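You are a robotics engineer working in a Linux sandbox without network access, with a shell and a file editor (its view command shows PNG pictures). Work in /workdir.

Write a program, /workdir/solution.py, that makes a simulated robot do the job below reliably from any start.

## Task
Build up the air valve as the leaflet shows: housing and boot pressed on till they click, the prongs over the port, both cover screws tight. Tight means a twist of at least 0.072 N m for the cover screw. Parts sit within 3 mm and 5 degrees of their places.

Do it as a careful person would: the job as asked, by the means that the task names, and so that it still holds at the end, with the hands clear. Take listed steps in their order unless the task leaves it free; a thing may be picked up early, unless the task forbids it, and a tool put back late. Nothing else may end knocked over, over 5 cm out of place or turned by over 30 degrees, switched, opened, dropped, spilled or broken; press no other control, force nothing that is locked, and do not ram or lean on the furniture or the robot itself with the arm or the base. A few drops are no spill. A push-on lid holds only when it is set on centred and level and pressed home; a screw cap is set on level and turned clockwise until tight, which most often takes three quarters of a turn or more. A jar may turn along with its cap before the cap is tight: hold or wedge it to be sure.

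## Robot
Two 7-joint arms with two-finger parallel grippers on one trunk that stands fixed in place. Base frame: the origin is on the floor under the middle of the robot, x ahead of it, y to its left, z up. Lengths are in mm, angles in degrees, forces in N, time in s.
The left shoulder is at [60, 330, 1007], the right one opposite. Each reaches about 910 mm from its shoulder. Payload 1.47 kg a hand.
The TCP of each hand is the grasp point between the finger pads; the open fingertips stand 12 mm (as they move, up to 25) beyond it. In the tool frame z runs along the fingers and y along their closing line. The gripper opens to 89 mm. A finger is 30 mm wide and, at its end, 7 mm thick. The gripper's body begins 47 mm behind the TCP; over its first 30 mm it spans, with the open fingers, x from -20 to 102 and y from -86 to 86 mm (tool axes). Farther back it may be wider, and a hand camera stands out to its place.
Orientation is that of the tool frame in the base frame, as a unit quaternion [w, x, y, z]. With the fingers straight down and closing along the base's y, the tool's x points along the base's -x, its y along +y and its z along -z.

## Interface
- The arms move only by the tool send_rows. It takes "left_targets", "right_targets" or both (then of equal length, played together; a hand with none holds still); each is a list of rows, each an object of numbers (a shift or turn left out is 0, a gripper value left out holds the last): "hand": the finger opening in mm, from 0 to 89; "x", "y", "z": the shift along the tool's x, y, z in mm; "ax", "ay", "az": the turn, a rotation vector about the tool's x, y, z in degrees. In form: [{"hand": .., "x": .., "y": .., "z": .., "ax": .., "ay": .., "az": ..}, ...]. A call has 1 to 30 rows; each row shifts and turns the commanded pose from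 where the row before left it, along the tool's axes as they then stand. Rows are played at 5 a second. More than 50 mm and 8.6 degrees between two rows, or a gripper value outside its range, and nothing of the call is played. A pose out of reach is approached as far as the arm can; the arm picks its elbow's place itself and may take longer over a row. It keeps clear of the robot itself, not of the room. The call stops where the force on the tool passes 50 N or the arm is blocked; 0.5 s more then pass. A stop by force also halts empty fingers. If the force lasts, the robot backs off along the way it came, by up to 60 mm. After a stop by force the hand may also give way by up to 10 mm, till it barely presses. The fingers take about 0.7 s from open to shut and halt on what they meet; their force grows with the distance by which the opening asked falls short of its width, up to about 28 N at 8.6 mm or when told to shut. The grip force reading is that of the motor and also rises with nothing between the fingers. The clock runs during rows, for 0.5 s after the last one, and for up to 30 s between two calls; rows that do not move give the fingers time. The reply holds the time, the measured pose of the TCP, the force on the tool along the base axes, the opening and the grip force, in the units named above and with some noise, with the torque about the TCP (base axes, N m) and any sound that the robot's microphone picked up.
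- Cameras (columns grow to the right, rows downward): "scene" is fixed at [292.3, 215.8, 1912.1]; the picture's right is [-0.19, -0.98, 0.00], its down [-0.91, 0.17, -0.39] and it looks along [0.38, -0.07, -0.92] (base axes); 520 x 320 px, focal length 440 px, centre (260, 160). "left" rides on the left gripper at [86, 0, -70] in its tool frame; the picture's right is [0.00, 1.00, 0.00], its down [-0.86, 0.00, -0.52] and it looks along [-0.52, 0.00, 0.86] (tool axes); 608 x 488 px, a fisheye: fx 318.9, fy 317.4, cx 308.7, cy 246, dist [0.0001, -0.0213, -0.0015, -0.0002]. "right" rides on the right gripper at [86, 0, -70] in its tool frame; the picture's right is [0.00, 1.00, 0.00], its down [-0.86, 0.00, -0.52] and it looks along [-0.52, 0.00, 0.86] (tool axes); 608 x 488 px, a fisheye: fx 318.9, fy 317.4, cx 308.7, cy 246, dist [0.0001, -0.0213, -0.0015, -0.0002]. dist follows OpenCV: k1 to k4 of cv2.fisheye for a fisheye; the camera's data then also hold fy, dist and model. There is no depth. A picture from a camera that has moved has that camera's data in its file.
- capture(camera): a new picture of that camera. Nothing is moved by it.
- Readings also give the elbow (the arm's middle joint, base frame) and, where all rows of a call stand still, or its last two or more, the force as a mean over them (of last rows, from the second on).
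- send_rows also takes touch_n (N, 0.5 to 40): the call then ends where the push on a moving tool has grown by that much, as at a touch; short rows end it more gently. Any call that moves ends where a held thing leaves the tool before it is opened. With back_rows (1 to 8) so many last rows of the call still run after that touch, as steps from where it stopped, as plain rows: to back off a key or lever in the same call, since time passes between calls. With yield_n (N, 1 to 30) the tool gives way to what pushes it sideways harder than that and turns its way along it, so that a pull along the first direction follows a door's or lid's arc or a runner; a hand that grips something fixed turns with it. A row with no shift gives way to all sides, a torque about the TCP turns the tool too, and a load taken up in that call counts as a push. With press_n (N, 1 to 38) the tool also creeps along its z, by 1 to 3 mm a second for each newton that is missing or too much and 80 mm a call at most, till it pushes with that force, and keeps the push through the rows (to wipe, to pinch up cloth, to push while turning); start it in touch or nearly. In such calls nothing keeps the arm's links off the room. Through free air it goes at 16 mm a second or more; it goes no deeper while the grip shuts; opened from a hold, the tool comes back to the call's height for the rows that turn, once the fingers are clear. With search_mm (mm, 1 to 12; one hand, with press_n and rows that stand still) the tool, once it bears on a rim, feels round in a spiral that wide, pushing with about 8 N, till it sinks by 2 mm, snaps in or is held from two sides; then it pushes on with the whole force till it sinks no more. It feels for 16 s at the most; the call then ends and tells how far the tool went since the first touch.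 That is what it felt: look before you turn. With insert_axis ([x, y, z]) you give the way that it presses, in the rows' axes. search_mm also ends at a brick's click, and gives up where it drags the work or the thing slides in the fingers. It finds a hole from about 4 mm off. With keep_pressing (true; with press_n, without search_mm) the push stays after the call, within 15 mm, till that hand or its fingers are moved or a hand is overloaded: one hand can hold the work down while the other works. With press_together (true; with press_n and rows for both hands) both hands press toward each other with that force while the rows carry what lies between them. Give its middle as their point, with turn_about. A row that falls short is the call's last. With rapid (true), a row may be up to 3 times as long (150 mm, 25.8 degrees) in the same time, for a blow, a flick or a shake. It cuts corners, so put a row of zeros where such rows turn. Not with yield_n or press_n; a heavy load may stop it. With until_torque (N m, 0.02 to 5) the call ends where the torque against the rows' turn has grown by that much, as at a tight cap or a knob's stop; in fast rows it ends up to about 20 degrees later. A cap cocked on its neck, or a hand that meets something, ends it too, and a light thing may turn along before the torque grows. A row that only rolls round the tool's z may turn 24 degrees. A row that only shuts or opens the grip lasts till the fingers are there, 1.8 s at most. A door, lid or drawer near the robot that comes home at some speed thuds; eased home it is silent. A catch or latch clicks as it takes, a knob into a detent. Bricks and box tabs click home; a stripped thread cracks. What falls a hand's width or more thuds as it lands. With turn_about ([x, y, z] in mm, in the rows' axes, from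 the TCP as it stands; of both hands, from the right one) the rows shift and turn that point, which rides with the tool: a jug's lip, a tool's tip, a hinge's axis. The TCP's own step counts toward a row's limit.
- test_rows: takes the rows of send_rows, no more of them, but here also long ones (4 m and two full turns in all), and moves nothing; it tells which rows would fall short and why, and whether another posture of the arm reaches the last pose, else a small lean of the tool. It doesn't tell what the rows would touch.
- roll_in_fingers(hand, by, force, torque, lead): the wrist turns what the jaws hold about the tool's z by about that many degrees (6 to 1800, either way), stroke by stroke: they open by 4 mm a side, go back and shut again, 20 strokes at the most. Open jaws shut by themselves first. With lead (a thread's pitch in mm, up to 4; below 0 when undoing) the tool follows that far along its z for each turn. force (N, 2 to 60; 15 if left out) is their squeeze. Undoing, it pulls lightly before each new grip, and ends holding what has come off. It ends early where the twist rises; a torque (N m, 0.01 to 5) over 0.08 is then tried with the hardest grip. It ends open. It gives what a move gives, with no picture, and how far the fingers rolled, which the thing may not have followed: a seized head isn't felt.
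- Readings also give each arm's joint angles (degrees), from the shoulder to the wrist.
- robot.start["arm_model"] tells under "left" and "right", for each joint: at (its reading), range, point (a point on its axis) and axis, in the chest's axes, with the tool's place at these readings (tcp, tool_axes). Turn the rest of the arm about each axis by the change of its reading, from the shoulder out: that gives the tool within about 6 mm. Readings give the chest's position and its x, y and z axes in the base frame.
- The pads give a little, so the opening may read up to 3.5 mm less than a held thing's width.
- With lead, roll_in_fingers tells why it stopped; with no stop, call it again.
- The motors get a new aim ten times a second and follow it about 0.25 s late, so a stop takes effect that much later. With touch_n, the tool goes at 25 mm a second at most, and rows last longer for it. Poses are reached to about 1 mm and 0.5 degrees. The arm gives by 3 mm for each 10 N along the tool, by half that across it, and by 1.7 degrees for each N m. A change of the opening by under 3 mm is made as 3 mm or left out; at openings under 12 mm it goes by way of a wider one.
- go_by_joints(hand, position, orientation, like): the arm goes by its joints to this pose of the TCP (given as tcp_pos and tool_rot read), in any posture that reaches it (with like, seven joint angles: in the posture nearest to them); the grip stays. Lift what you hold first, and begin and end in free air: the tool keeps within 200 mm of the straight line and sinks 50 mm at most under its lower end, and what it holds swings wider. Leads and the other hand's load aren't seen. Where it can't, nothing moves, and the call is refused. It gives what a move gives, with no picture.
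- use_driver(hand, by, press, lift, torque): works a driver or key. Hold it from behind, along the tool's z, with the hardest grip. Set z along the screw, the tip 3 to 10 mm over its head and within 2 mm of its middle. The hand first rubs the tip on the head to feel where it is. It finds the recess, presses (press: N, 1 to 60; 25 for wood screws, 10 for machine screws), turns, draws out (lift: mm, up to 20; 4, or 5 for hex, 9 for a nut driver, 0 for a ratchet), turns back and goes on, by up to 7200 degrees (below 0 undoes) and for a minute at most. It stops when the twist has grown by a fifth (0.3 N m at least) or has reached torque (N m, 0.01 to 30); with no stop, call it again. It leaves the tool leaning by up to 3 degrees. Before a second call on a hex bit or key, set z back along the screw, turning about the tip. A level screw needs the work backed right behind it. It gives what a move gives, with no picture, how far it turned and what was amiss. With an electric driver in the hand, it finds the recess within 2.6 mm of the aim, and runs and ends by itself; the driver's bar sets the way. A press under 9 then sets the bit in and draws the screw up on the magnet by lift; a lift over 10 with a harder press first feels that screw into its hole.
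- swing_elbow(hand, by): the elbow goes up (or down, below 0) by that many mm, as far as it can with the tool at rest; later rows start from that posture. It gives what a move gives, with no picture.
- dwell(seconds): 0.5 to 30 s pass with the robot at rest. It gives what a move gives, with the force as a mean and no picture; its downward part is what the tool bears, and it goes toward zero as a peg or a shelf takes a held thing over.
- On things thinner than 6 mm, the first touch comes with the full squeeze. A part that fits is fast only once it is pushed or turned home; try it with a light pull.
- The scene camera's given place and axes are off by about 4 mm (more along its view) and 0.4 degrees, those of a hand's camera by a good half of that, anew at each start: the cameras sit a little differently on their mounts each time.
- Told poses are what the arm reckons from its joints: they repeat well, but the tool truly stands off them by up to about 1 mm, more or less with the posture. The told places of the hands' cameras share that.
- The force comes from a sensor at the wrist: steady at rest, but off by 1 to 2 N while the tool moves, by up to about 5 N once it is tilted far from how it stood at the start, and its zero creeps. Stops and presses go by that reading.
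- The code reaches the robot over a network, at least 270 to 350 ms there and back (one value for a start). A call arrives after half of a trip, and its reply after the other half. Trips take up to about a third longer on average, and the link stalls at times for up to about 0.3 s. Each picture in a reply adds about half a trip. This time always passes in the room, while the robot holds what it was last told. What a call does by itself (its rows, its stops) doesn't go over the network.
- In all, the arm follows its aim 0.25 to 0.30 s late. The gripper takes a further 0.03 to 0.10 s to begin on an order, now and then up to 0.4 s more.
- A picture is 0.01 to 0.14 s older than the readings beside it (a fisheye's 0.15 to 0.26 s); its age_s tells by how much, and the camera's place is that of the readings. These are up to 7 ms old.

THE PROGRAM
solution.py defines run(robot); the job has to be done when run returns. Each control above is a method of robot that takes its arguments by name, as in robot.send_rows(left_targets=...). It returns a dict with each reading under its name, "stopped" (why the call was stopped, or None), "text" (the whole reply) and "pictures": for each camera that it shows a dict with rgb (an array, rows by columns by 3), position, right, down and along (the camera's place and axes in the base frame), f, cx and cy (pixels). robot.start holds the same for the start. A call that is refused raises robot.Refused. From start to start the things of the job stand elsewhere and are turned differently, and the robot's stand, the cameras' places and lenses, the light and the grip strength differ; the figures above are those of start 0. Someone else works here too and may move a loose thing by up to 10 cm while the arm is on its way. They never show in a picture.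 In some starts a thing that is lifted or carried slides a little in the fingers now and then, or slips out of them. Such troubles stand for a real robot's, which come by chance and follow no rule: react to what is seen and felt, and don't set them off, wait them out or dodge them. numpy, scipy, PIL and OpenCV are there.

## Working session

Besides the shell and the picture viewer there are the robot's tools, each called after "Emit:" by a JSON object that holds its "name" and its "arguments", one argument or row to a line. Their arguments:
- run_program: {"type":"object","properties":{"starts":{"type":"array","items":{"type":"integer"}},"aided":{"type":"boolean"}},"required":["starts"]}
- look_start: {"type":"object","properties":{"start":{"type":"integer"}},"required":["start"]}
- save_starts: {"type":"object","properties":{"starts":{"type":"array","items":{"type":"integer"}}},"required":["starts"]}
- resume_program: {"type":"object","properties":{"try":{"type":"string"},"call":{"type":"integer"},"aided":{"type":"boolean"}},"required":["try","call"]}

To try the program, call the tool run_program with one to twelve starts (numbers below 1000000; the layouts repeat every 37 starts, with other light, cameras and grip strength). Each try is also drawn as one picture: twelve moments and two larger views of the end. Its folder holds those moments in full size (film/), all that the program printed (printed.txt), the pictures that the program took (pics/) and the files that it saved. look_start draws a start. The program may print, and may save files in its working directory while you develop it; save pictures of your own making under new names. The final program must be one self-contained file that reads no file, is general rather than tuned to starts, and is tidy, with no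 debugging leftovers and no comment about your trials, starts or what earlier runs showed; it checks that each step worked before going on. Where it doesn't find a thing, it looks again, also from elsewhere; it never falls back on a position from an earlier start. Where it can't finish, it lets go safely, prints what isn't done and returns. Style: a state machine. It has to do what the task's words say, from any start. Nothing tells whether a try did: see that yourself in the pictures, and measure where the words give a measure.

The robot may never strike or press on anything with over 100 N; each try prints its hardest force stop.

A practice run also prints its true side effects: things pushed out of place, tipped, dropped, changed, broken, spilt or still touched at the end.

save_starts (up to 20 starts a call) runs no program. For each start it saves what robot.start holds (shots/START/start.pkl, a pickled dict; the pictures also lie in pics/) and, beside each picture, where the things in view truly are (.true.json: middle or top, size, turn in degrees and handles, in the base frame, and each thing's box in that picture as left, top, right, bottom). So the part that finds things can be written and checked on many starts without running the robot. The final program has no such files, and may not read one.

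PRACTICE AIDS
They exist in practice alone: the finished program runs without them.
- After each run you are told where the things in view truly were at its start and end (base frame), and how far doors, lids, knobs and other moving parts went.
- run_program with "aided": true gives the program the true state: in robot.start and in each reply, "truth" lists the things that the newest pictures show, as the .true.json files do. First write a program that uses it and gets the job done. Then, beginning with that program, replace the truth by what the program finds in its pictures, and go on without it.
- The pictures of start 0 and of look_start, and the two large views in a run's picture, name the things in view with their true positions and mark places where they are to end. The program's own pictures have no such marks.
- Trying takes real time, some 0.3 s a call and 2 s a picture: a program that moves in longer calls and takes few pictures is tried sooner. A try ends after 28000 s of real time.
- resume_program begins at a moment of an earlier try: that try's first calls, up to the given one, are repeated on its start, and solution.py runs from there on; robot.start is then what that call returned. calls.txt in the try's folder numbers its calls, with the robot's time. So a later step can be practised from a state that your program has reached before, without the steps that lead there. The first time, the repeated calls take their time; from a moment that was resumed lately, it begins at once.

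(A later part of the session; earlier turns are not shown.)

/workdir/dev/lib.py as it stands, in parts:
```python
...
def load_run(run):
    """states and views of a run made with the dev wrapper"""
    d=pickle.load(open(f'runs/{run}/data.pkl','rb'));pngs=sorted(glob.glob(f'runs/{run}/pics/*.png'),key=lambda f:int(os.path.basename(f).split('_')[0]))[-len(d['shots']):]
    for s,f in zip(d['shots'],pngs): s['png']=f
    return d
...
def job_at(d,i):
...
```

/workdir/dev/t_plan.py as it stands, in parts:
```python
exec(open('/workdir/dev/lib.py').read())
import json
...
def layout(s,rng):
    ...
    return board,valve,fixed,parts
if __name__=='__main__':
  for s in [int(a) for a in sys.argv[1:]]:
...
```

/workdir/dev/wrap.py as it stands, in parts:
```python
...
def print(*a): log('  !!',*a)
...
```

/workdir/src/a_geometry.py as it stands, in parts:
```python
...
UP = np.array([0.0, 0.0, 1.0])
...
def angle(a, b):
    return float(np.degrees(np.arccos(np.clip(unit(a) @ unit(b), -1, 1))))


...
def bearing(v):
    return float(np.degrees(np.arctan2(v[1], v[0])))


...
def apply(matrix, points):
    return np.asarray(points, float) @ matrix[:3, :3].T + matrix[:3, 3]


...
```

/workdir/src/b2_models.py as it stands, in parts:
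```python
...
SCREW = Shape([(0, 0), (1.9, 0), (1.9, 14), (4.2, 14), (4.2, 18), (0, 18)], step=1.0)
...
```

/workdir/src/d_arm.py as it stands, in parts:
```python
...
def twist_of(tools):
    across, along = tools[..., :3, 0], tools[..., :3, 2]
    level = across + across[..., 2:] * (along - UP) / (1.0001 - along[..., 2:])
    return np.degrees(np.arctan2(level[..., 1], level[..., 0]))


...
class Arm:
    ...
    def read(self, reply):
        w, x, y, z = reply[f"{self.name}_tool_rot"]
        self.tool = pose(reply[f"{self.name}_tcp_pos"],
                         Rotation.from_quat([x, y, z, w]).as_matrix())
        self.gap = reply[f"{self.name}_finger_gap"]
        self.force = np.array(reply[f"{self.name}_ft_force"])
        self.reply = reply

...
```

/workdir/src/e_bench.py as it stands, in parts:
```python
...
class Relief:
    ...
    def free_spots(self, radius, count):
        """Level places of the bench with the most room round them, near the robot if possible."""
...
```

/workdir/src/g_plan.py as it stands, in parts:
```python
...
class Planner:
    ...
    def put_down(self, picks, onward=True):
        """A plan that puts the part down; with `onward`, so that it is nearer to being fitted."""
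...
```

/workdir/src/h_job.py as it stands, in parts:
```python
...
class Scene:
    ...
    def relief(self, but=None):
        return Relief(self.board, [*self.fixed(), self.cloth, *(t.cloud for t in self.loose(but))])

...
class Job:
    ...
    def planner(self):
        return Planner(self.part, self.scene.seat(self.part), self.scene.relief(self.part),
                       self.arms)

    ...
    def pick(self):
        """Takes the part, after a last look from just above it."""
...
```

```bash
cd /workdir; cat > /tmp/d.py <<'EOF'
exec(open('/workdir/dev/lib.py').read())
for run,i in (('032_start3',61),('032_start12',57),('032_start13',60),('032_start35',49)):
    d=load_run(run);job=job_at(d,i);P=job.planner();p=job.part
    picks=P.picks(p.place);print(run,p.place[:3,3]-job.scene.board[:3,3],job.scene.board[:2,3],'tip->head bearing',round(bearing(p.place[:3,2])),'picks',len(picks),[(x.arm.name[0],p.sites.index(x.site),round(angle(x.pick[:3,2],-UP)),round(twist_of(x.pick)),round(x.cost,1)) for x in picks[:4]])
    print('  spots',[(s-job.scene.board[:3,3]) for s in P.relief.free_spots(13,5)],'onward False',bool(P.put_down(picks,False)))
exec(open('/workdir/dev/t_plan.py').read().split("if __name__")[0].split('\n',1)[1])
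A=[]
for s in range(37):
    board,valve,fixed,parts=layout(s,np.random.default_rng(s))
    A+=[tuple(int(x) for x in np.round(apply(p.place,p.shape.centre)-board[:3,3])) for p in parts if p.shape is SCREW]
print(sorted(A))
EOF
python3 /tmp/d.py; ffmpeg -version >/dev/null 2>&1; python3 - <<'EOF'
import cv2,numpy as np
a=cv2.imread('/workdir/runs/032_start13/film.png');print(a.shape)
EOF
```

```text
032_start3 [149.26 -11.11 -10.12] [645.2   80.15] tip->head bearing -106 picks 0 []
  spots [array([-153.84,  -78.32,  -12.  ]), array([-153.65, -168.32,  -12.  ]), array([-148.15,   11.69,  -12.  ]), array([-147.59, -258.31,  -12.  ]), array([-154.21,  101.68,  -12.  ])] onward False False
032_start12 [ 149.58 -267.05  -10.12] [595.28  29.77] tip->head bearing 145 picks 0 []
  spots [array([-148.08,  -42.16,  -12.  ]), array([-148.19,   59.84,  -12.  ]), array([-153.86, -132.17,  -12.  ]), array([-148.28,  149.84,  -12.  ]), array([-147.88, -222.16,  -12.  ])] onward False False
032_start13 [144.85  19.31 -10.13] [594.93 -20.02] tip->head bearing -69 picks 0 []
  spots [array([-148.17,   17.58,  -12.  ]), array([-147.92,  -72.42,  -12.  ]), array([-148.44,  113.58,  -12.  ]), array([-148.69,  203.58,  -12.  ]), array([-13.3 , 137.96,   0.  ])] onward False False
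032_start35 [124.44  -5.07  -9.95] [595.04  30.6 ] tip->head bearing -13 picks 0 []
  spots [array([-148.06,  -30.29,  -12.  ]), array([-148.24,   59.71,  -12.  ]), array([-153.77, -120.3 ,  -12.  ]), array([-147.71, -210.29,  -12.  ]), array([-148.41,  149.71,  -12.  ])] onward False False
[(-152, -15, -9), (-147, -132, -9), (-142, -36, -9), (-141, -211, -9), (-141, -94, -9), (-140, -249, -9), (-140, -246, -9), (-140, -245, -9), (-140, -234, -9), (-140, -229, -9), (-140, -212, -9), (-140, -210, -9), (-140, -196, -9), (-140, -195, -9), (-140, -188, -9), (-140, -187, -9), (-140, -172, -9), (-140, -168, -9), (-140, -166, -9), (-140, -154, -9), (-140, -154, -9), (-140, -150, -9), (-140, -139, -9), (-140, -136, -9), (-140, -135, -9), (-140, -127, -9), (-140, -124, -9), (-140, -115, -9), (-140, -109, -9), (-140, -101, -9), (-140, -97, -9), (-140, -93, -9), (-140, -81, -9), (-140, -76, -9), (-140, -71, -9), (-140, -60, -9), (-140, -54, -9), (-140, -49, -9), (-140, -46, -9), (-140, -42, -9), (-140, -39, -9), (-140, -38, -9), (-140, -35, -9), (-140, -34, -9), (-140, -32, -9), (-140, -27, -9), (-140, -26, -9), (-140, -22, -9), (-140, -20, -9), (-140, -19, -9), (-140, -11, -9), (-140, -11, -9), (-140, -9, -9), (-140, -8, -9), (-140, -8, -9), (-140, -6, -9), (-138, -175, -9), (-135, 146, -9), (-134, 5, -9), (-130, -144, -9), (-130, -95, -9), (-126, -104, -9), (-124, -38, -9), (-119, -96, -9), (-117, -67, -3), (-116, -125, -9), (-110, -68, -9), (-110, 5, -3), (-78, -53, 3), (-77, -87, 3), (-39, -99, 3), (-35, -94, 3), (86, -11, 3), (137, -277, -9)]
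(1000, 1280, 3)
```

View /workdir/runs/032_start13/film.png

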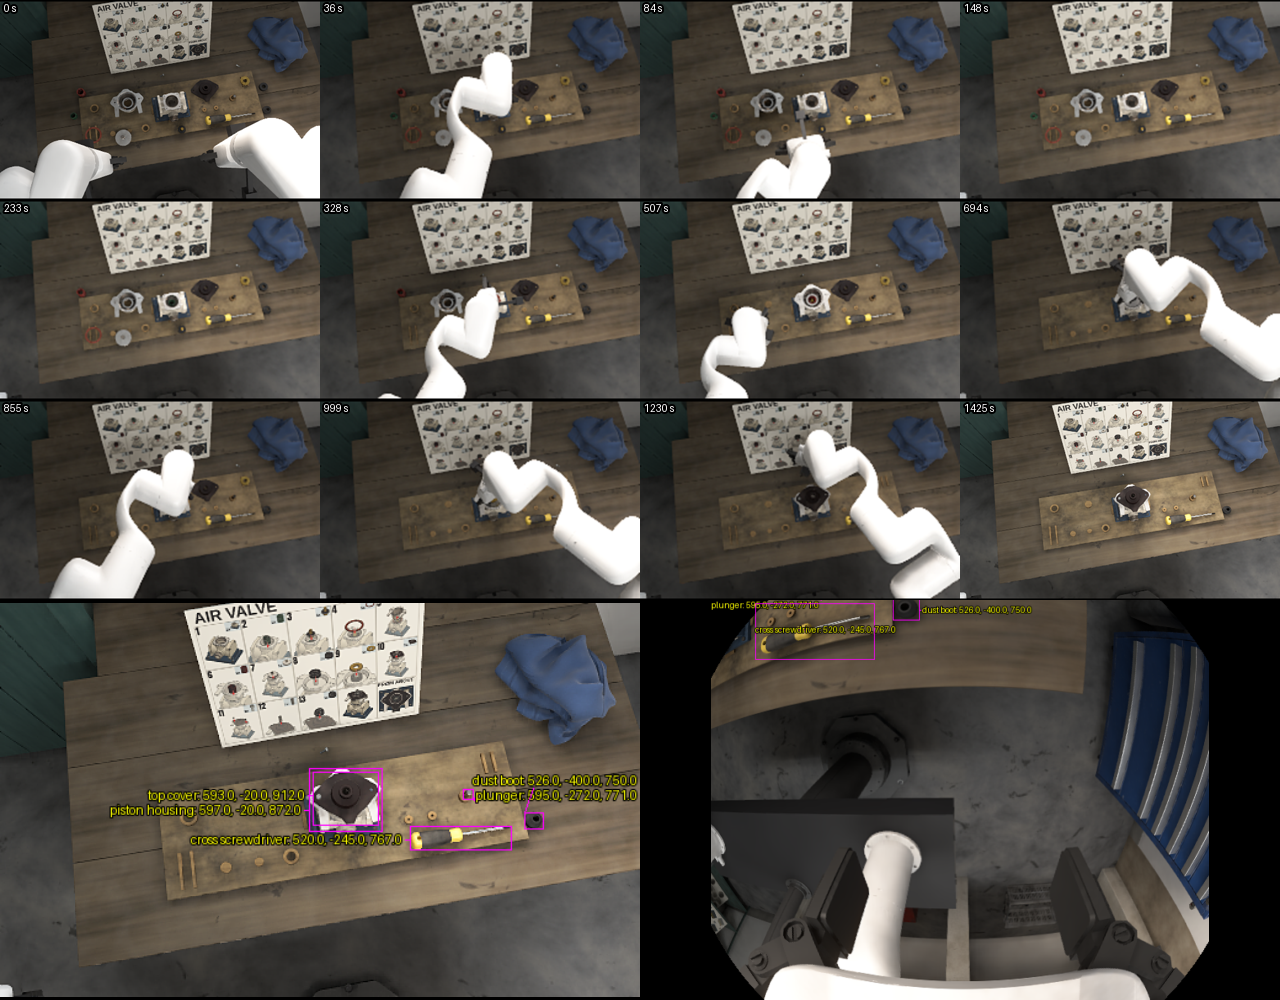

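```bash
cd /workdir; ls; wc -l src/*
```

```text
dev
pics
runs
shots
solution.py
src
start0
stats.py
v
  108 src/a_geometry.py
  152 src/b1_shapes.py
   67 src/b2_models.py
  105 src/b3_parts.py
  223 src/c_vision.py
  210 src/d_arm.py
   61 src/e_bench.py
  264 src/f_search.py
  257 src/g_plan.py
  451 src/h_job.py
 1898 total
```

```bash
cd /workdir; cat src/a_geometry.py src/b1_shapes.py
```

```text
"""Builds up the air valve shown on the leaflet.

Every part is found by fitting its outline to pictures of the hand cameras. Grasps are planned
against a height map of the bench. A state machine takes each part through find, pick, fit and
verify, and goes back to looking whenever a check fails.

Lengths are in mm and angles in degrees; poses are 4 x 4 matrices in the base frame.
"""
import contextlib
import copy
import functools
import itertools
from dataclasses import dataclass, field, replace
from enum import Enum, auto

import cv2
import numpy as np
from scipy import ndimage
from scipy.spatial.transform import Rotation

# ------------------------------------------------------------------------------------ geometry

UP = np.array([0.0, 0.0, 1.0])


class Trouble(Exception):
    """A step did not go as planned."""


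def unit(v):
    v = np.asarray(v, float)
    return v / (np.linalg.norm(v, axis=-1, keepdims=True) + 1e-12)


def turn(vector):
    return Rotation.from_rotvec(np.asarray(vector, float), degrees=True).as_matrix()


def turn_of(matrix):
    return Rotation.from_matrix(matrix[:3, :3]).as_rotvec(degrees=True)


def swing(a, b):
    """The shortest rotation that takes direction a to direction b."""
    axis = np.cross(a, b)
    if np.linalg.norm(axis) < 1e-9:
        axis = np.cross(a, [0.6, 0.8, 0.0])
    return turn(unit(axis) * angle(a, b))


def angle(a, b):
    return float(np.degrees(np.arccos(np.clip(unit(a) @ unit(b), -1, 1))))


def wrap(degrees):
    return (degrees + 180) % 360 - 180


def heading(degrees):
    return np.array([np.cos(np.radians(degrees)), np.sin(np.radians(degrees)), 0.0])


def bearing(v):
    return float(np.degrees(np.arctan2(v[1], v[0])))


def pose(position=(0, 0, 0), rotation=None):
    matrix = np.eye(4)
    matrix[:3, 3] = position
    if rotation is not None:
        matrix[:3, :3] = rotation[:3, :3]
    return matrix


def inverse(matrix):
    return pose(-matrix[:3, :3].T @ matrix[:3, 3], matrix[:3, :3].T)


def apply(matrix, points):
    return np.asarray(points, float) @ matrix[:3, :3].T + matrix[:3, 3]


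def shifted(matrix, by):
    return pose(matrix[:3, 3] + by, matrix)


def raised(matrix, by):
    return shifted(matrix, by * UP)


def turned(matrix, vector, about):
    """The pose after a rotation about a point of the base frame."""
    rotation = turn(vector)
    return pose(about + rotation @ (matrix[:3, 3] - about), rotation @ matrix[:3, :3])


def tilt_of(matrix):
    return angle(matrix[:3, 2], UP)


def span(low, high, step):
    return np.linspace(low, high, max(2, int(np.ceil(abs(high - low) / step)) + 1))


def lattice(*axes):
    return np.stack(np.meshgrid(*axes, indexing="ij"), -1).reshape(-1, len(axes))



# -------------------------------------------------------------------------------------- shapes


def circle(radius, centre=(0, 0), step=2.5):
    t = np.linspace(0, 2 * np.pi, max(12, int(2 * np.pi * radius / step)), endpoint=False)
    return np.column_stack([np.cos(t), np.sin(t)]) * radius + centre


def mirrored(half):
    half = np.array(half, float)
    return np.vstack([half, half[::-1] * [1, -1]])


def rectangle(x0, x1, y0, y1):
    return np.array([(x0, y0), (x1, y0), (x1, y1), (x0, y1)], float)


def tube(outer, inner, height):
    return [(inner, 0), (outer, 0), (outer, height), (inner, height)]


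def walk(outline, step):
    """Points along a closed outline, with the direction of the outline at each."""
    points, directions = [], []
    for a, b in zip(outline, np.roll(outline, -1, 0)):
        count = max(1, int(round(np.linalg.norm(b - a) / step)))
        points.append(a + (np.arange(count)[:, None] + 0.5) / count * (b - a))
        directions.append(np.tile(unit(b - a), (count, 1)))
    return np.vstack(points), np.vstack(directions)


def at_height(points, z):
    return np.column_stack([points, np.broadcast_to(z, len(points))])


class Region:
    """The signed distance to a flat outline with holes."""

    def __init__(self, outline, holes=()):
        self.step = max(0.2, np.ptp(outline, axis=0).max() / 600)
        self.origin = outline.min(0) - 8
        size = ((np.ptp(outline, axis=0) + 16) / self.step).astype(int)
        mask = np.zeros(size, np.uint8)
        for loop, value in [(outline, 1)] + [(hole, 0) for hole in holes]:
            cells = np.round((loop - self.origin) / self.step * 16).astype(np.int32)
            cv2.fillPoly(mask, [cells[:, ::-1].copy()], value, shift=4)
        outside, inside = (ndimage.distance_transform_edt(m) for m in (1 - mask, mask))
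        self.grid = np.where(mask, 1 - inside, outside).astype(np.float32) * self.step

    def __call__(self, a, b):
        i, j = (np.clip((v - origin) / self.step + 0.5, 0, size - 1).astype(int)
                for v, origin, size in zip((a, b), self.origin, self.grid.shape))
        return self.grid[i, j]


class Shape:
    """A solid made of a profile (radius, height) turned about z, and of flat plates.

    A plate is (outline, holes, bottom, top). The profile runs anticlockwise.
    """

    def __init__(self, profile=(), plates=(), step=2.0):
        self.profile, self.step = np.array(profile, float).reshape(-1, 2), step
        self.round = not plates
        self.section = None
        self.plates = [(Region(outline, holes), low, high) for outline, holes, low, high in plates]
        edges, skin = [], []
        if len(profile):
            radii = np.where(self.profile[:, 0] > 0, self.profile[:, 0], -9)
            self.section = Region(np.column_stack([radii, self.profile[:, 1]]))
            sides = unit(np.roll(self.profile, -1, 0) - self.profile)
            self.normals = sides[:, ::-1] * [1, -1]
            for i, (radius, z) in enumerate(self.profile):
                if radius > 0:
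                    out = unit(circle(radius, step=step))
                    faces = [at_height(out * n[0], n[1]) for n in self.normals[[i - 1, i]]]
                    edges.append([at_height(out * radius, z),
                                  at_height(out[:, ::-1] * [-1, 1], 0), *faces])
            skin += [at_height(circle(radius, step=step), z)
                     for radius, z in np.vstack([walk(self.profile, step)[0], self.profile])]
        for (outline, holes, low, high), (region, _, _) in zip(plates, self.plates):
            for loop in (outline, *holes):
                points, along = walk(loop, step)
                across = at_height(along[:, ::-1] * [1, -1], 0)
                for z, face in {low: -UP, high: UP}.items():
                    edges.append([at_height(points, z), at_height(along, 0), across,
                                  np.tile(face, (len(points), 1))])
                skin += [at_height(points, z) for z in span(low, high, step)]
            inner = lattice(*(span(a, b, step) for a, b in zip(outline.min(0), outline.max(0))))
            skin += [at_height(inner[region(*inner.T) < 0], z) for z in (low, high)]
        skin = np.vstack(skin)
        self.skin = skin[self.distance(skin) > -0.6]
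        self.centre = (self.skin.min(0) + self.skin.max(0)) / 2
        self.radius = np.linalg.norm(self.skin - self.centre, axis=1).max()
        self.height = self.skin[:, 2].max()
        edges = [np.vstack(column) for column in zip(*edges)]
        creased = np.sum(edges[2] * edges[3], 1) < 0.8
        real = self.stands_out(*edges[:3]) | ~creased
        self.edges, self.creased = [column[real] for column in edges], creased[real]

    def distance(self, points):
        x, y, z = np.moveaxis(points, -1, 0)
        distance = self.section(np.hypot(x, y), z) if self.section else np.inf
        for region, low, high in self.plates:
            distance = np.minimum(distance,
                                  np.maximum(region(x, y), np.maximum(low - z, z - high)))
        return distance

    def stands_out(self, points, tangents, normals):
        """Which edges are not buried in the solid or flush with one of its faces."""
        a, b = 0.9 * unit(circle(4, step=0.6) + 0.01).T[:, :, None, None]
        around = points + a * normals + b * np.cross(tangents, normals)
        inside = (self.distance(around) <= 0.05).mean(0)
        return (abs(inside - 0.5) > 0.09) & (inside < 0.92)

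    def outline(self, eye):
        """Points and directions of all lines that can show as edges from this place."""
        points, tangents, first, second = self.edges
        sight = eye - points
        shown = self.creased | (np.sum(first * sight, 1) * np.sum(second * sight, 1) < 0)
        points, tangents = [points[shown]], [tangents[shown]]
        for i, (a, b) in enumerate(zip(self.profile, np.roll(self.profile, -1, 0))):
            outward, upward = self.normals[i]
            if outward < 0.3 or np.linalg.norm(b - a) < 1.9:
                continue
            cosine = (a[0] - upward * (eye[2] - a[1]) / outward) / (np.hypot(*eye[:2]) + 1e-6)
            if abs(cosine) < 1:
                line = walk(np.array([a, b]), 0.75 * self.step)[0]
                line = line[:len(line) // 2]
                for side in (1, -1):
                    out = heading(bearing(eye) + side * np.degrees(np.arccos(cosine)))
                    points.append(line[:, :1] * out + line[:, 1:] * UP)
                    tangents.append(np.tile(unit((b - a) @ [out, UP]), (len(line), 1)))
        return np.vstack(points), np.vstack(tangents)

    def hides(self, points, eye):
        """Which points lie behind the solid; both are given in the shape's frame."""
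        sight = unit(eye - points)
        middle = np.sum((self.centre - points) * sight, 1)
        miss = np.sum((points + middle[:, None] * sight - self.centre) ** 2, 1)
        near = np.flatnonzero((miss < self.radius ** 2) & (middle > -self.radius))
        hidden = np.zeros(len(points), bool)
        travel = np.maximum(middle[near] - self.radius, 0.8)
        while len(near):
            distance = self.distance(points[near] + travel[:, None] * sight[near])
            hidden[near[distance < -0.25]] = True
            travel = travel + np.maximum(distance, 1.0)
            going = (distance >= -0.25) & (travel < middle[near] + self.radius)
            near, travel = near[going], travel[going]
        return hidden
```

```bash
cd /workdir; cat src/b2_models.py src/b3_parts.py
```

```text
def spring(outer, inner, height):
    """A coil spring; its end coils taper, so its edges show a little short of its ends."""
    shape = Shape([(inner + 0.8, 1), (outer - 0.8, 1), (outer, 2.8), (outer, height - 2.8),
                   (outer - 0.8, height - 1), (inner + 0.8, height - 1), (inner, height - 2.8),
                   (inner, 2.8)])
    ends = [at_height(circle((outer + inner) / 2), z) for z in (0, height)]
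    shape.skin, shape.height = np.vstack([shape.skin, *ends]), height
    return shape


SCREW_HOLES = [(2.3, 46.5), (2.3, -46.5)]
QUARTER = np.array([(31.8, 3), (31, 8), (29.9, 14), (29.9, 25.3), (28.5, 28.5), (25.3, 29.9),
                    (14, 29.9), (8, 31), (3, 31.8)])
FLANGE_OUTLINE = mirrored(np.vstack([QUARTER, QUARTER[::-1] * [-1, 1]]))
FLANGE = Shape(plates=[(FLANGE_OUTLINE, [circle(24.3)]
                        + [circle(1.8, c) for c in lattice(*[[-23.8, 23.8]] * 2)], 0, 0)])
INLET_SPRING = spring(12.1, 9.1, 29.4)
PISTON_SPRING = spring(14.6, 11.3, 34.4)
POPPET = Shape([(0, 0), (8.75, 0), (8.75, 14), (16.1, 14), (15.9, 16.5), (5.8, 16.5), (5.8, 35.3),
                (5, 36.5), (0, 36.5)])
GASKET = Shape(tube(31.9, 24.9, 1.8))
PISTON = Shape([(0, 0), (11, 0), (11, 12), (30.4, 12), (30.4, 22.8), (6.9, 22.8), (6.9, 45.3),
                (0, 45.3)])
BUFFER = Shape(tube(17, 7.5, 13))
RING = Shape(tube(18.9, 7.4, 4.3))
PLUNGER = Shape(tube(6, 0, 37.2), step=1.5)
BOOT = Shape([(12.6, 0), (16.3, 0), (16.3, 10.5), (9.3, 21), (6.1, 21), (6.1, 17), (12.6, 9)])
SCREW = Shape([(0, 0), (1.9, 0), (1.9, 14), (4.2, 14), (4.2, 18), (0, 18)], step=1.0)
HOUSING = Shape(
    [(15.5, 0), (22, 0), (22, 7), (36, 7), (36, 48), (31.6, 48), (31.6, 11), (21.3, 11),
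     (21.3, 27.4), (15.5, 27.4)],
    [(mirrored([(49, 7.2), (45.7, 11.5), (40.2, 16.9), (35.6, 24.6), (26.6, 35.1), (24.7, 48.7),
                (21.6, 52.2), (7, 62.2), (2.3, 64), (-2, 62.2), (-17.6, 50.5), (-52.7, 52),
                (-54.6, 50.2), (-55, 39), (-53, 37.1), (-23.1, 34.3), (-29.6, 28.3),
                (-35.4, 20.6), (-39.2, 12), (-40.8, 4)]),
      [circle(36)] + [circle(2.8, c) for c in SCREW_HOLES], 48.5, 55.4)], step=2.5)
COVER = Shape(
    [(6.4, 0), (35, 0), (35, 4), (23.7, 4.5), (23.7, 21.7), (11.8, 21.7), (11.8, 30.2),
     (6.4, 30.2)],
    [(mirrored([(37.9, 11.6), (29.3, 30.3), (8.1, 57), (-3.5, 57), (-26.8, 32.8), (-39.4, 14.6),
                (-52, 7.3)]),
      [circle(6.4)] + [circle(2.6, c) for c in SCREW_HOLES], 4, 8.4)], step=2.5)

DRIVER = Shape([(0, 0), (2.5, 0), (2.5, 103), (12.5, 103), (13, 125), (16, 165), (16, 194),
                (12, 203), (0, 203)], step=3.0)

# The board with its holders (x, y, radius, bore), and the valve body in the frame of its flange.
HOLDERS = [(50, 300, 17.5, 11.5), (-61, 240, 11, 0), (-62, 174, 9, 0), (-62, 112, 15.5, 9.3),
           (45, 165, 14.5, 0), (-27.5, -130, 10, 2.5), (-27.5, -178, 10, 2.5),
           (0, -252, 12.5, 6.4), (62, -252, 7, 0)]
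RAILS = [(-91, -18, 326.5), (-91, -18, 303), (40, 84, -308), (40, 84, -328)]
BOARD = Shape(plates=[(rectangle(-105, 105, -360, 360), [], -12, 0)]
              + [(circle(r, (x, y)), [circle(bore, (x, y))] * (bore > 0), 0, 12)
                 for x, y, r, bore in HOLDERS]
              + [(rectangle(x0, x1, y - 2.7, y + 2.7), [], 0, 8) for x0, x1, y in RAILS], step=2.5)
BODY = Shape([(0, -50), (29, -50), (29, -1), (22, -1), (22, -14.5), (12.5, -22.5), (12.5, -41.5),
              (0, -41.5)],
             [(FLANGE_OUTLINE, [circle(22.6)], -6, 0),
              (rectangle(-36, 36, -52, 48), [circle(26)], -80, -2.5),
              (rectangle(-66, -30, -18, 18), [], -66, -30),
              (rectangle(-38, 38, -62, 60), [], -97.5, -65),
              (rectangle(-51, 51, -70, 70), [], -97.5, -80),
              (rectangle(-60, 59, -18, 18), [], -97.5, -86),
              (rectangle(-18, 18, -78, 78), [], -97.5, -86)], step=2.5)
TABLE_TOP, BOARD_TOP, RAIL_TOP = 740.0, 752.0, 760.0
FLANGE_ON_BOARD = pose([5, 0, 97.5])

# --------------------------------------------------------------------------------------- parts


@dataclass(frozen=True)
class Site:
    """A place where the pads can close on a part, in the part's frame."""
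    width: float
    low: float                  # the height that the lowest corner of the pads comes down to
    leans: tuple = (0, 5, 10, 16, 23, 32, 45)       # of the fingers to the part's axis
    offset: tuple = (0, 0)      # for a wall: where it is
    bearings: tuple = ()        # of the pads' faces, where only certain ones will do
    ask: float = 0.0            # the opening asked for; soft parts are not squeezed fully
    fitting: bool = True        # False: good only for moving the part to a better place
    flipped: bool = False       # `low` and `leans` are those of the part upside down
    endwise: bool = False       # by its two ends; the pads reach `low` beyond its axis


@dataclass(eq=False)
class Part:
    """A thing on the bench: how it looks, how it is held, and how it goes into the valve."""
    name: str
    shape: Shape
    colours: tuple
    tilts: tuple                # those at which it may be found
    sharpness: float            # how well its outline shows when it is where the fit says
    solidity: float             # the share of its silhouette that has its colours
    sites: tuple = ()
    seat: tuple = (0, 0, 0)     # its foot in the finished valve, in the flange's frame
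    leeway: float = 2.0         # how far above its seat it may be let go
    lead_in: float = 25.0       # how far above its seat it begins to meet things
    rests: dict = field(default_factory=lambda: {0: 0})     # tilt when put down: tilt at rest
    reversible: bool = False
    press: Site = None          # where the fingertips press it on till it clicks
    place: np.ndarray = None    # where it was last seen
    fitted: bool = False
    setbacks: int = 0
    ruled_out: list = field(default_factory=list)       # spots where it turned out not to be
    shunned: list = field(default_factory=list)         # tool poses of grasps that failed

    @property
    def cloud(self):
        return apply(self.place, self.shape.skin)


STEEP = (20, 30, 40, 50, 60, 70, 80, 90)
STANDS_OR_LIES = {0: 0, 14: 0, 90: 90}


def coil_sites(shape, site):
    return (site, Site(site.width, 0.4 * shape.height, STEEP, fitting=False),
            Site(shape.height, 7, fitting=False, endwise=True))


def screw(hole):
    return Part("cover screw", SCREW, ("steel",), (0, 25, 80.7, 180), 0.36, 0.55,
                (Site(8.4, 12.3, (80.7, 0, 10, 20, 35, 50, 65)),
                 Site(8.4, 0, (80.7,), fitting=False), Site(18, 1.8, fitting=False, endwise=True),
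                 Site(3.8, 7, STEEP, fitting=False, flipped=True)),
                (*hole, 47), 2.0, 13, {80.7: 80.7, 100: 80.7, 120: 80.7})


def parts_in_order():
    """The parts in the order of the leaflet."""
    slight = (0, 5, 10, 16, 23)
    return [
        Part("inlet spring", INLET_SPRING, ("green",), (0, 25, 90), 0.42, 0.8,
             coil_sites(INLET_SPRING, Site(24.6, 21, (42, 50))),
             (0, 0, -41.5), 18.0, 46, STANDS_OR_LIES, reversible=True),
        Part("inlet poppet", POPPET, ("rubber", "brass"), (0, 30, 65, 125), 0.55, 0.7,
             (Site(12, 24, (10, 0, 20, 30)), Site(12, 22, STEEP, fitting=False)),
             (0, 0, -25.5), 4.0, 30),
        Part("fibre gasket", GASKET, ("red",), (0, 12), 0.55, 0.7,
             (Site(63.9, -2, slight), Site(63.9, 0.2, (0, 5))),
             (0, 0, 0.3), 3.5, 8, reversible=True),
        Part("piston housing", HOUSING, ("steel",), (0, 12, 24), 0.5, 0.75,
             (Site(13.6, 42.4, (0, 6, 12), (-34, 0), (90, 270)),
              Site(21.8, 42.4, (0, 6, 12), (38.1, 0), (90, 270))),
             (0, 0, -4.5), 2.4, 24, press=Site(76, HOUSING.height, slight, bearings=(0, 180))),
        Part("piston spring", PISTON_SPRING, ("red",), (0, 25, 90), 0.42, 0.8,
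             coil_sites(PISTON_SPRING, Site(29.9, 23, (5, 0, 10, 16))),
             (0, 0, -7.5), 11.0, 62, STANDS_OR_LIES, reversible=True),
        Part("valve piston", PISTON, ("steel",), (0, 30), 0.6, 0.8,
             (Site(14, 33, (5, 0, 10, 16, 23, 32)),), (0, 0, 15.5), 4.5, 40),
        Part("rubber buffer", BUFFER, ("rubber",), (0, 25, 90), 0.65, 0.8,
             (Site(33, 3, ask=29), Site(33, 1, STEEP, ask=29, fitting=False)),
             (0, 0, 39.5), 9.0, 27, {0: 0, 25: 0}, reversible=True),
        Part("thrust ring", RING, ("brass",), (0, 15), 0.6, 0.8,
             (Site(38, -1.5, slight), Site(38, 0.5, (0, 5, 10))),
             (0, 0, 53.5), 3.5, 13, reversible=True),
        Part("top cover", COVER, ("brown",), (0, 13), 0.47, 0.8,
             (Site(51.3, 10.5, slight),), (0, 0, 46.5), 2.2, 20),
        *map(screw, SCREW_HOLES),
        Part("plunger", PLUNGER, ("steel",), (0, 90), 0.35, 0.4,
             (Site(11.5, 24), Site(11.5, 20, STEEP[3:])), (0, 0, 61.3), 5.0, 21, {90: 90},
             reversible=True),
        Part("dust boot", BOOT, ("rubber",), (0, 30, 90, 125, 180), 0.55, 0.8,
             (Site(31, 2.5, ask=28), Site(31, 1, STEEP[3:], ask=28),
              Site(31, 10, STEEP, ask=28, fitting=False, flipped=True)),
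             (0, 0, 68.4), 4.5, 35, {0: 0, 30: 0, 90: 90, 125: 125},
             press=Site(15, BOOT.height, slight))]


def screwdriver():
    return Part("screwdriver", DRIVER, ("brass", "rubber"), (86,), 0.45, 0.6)
```

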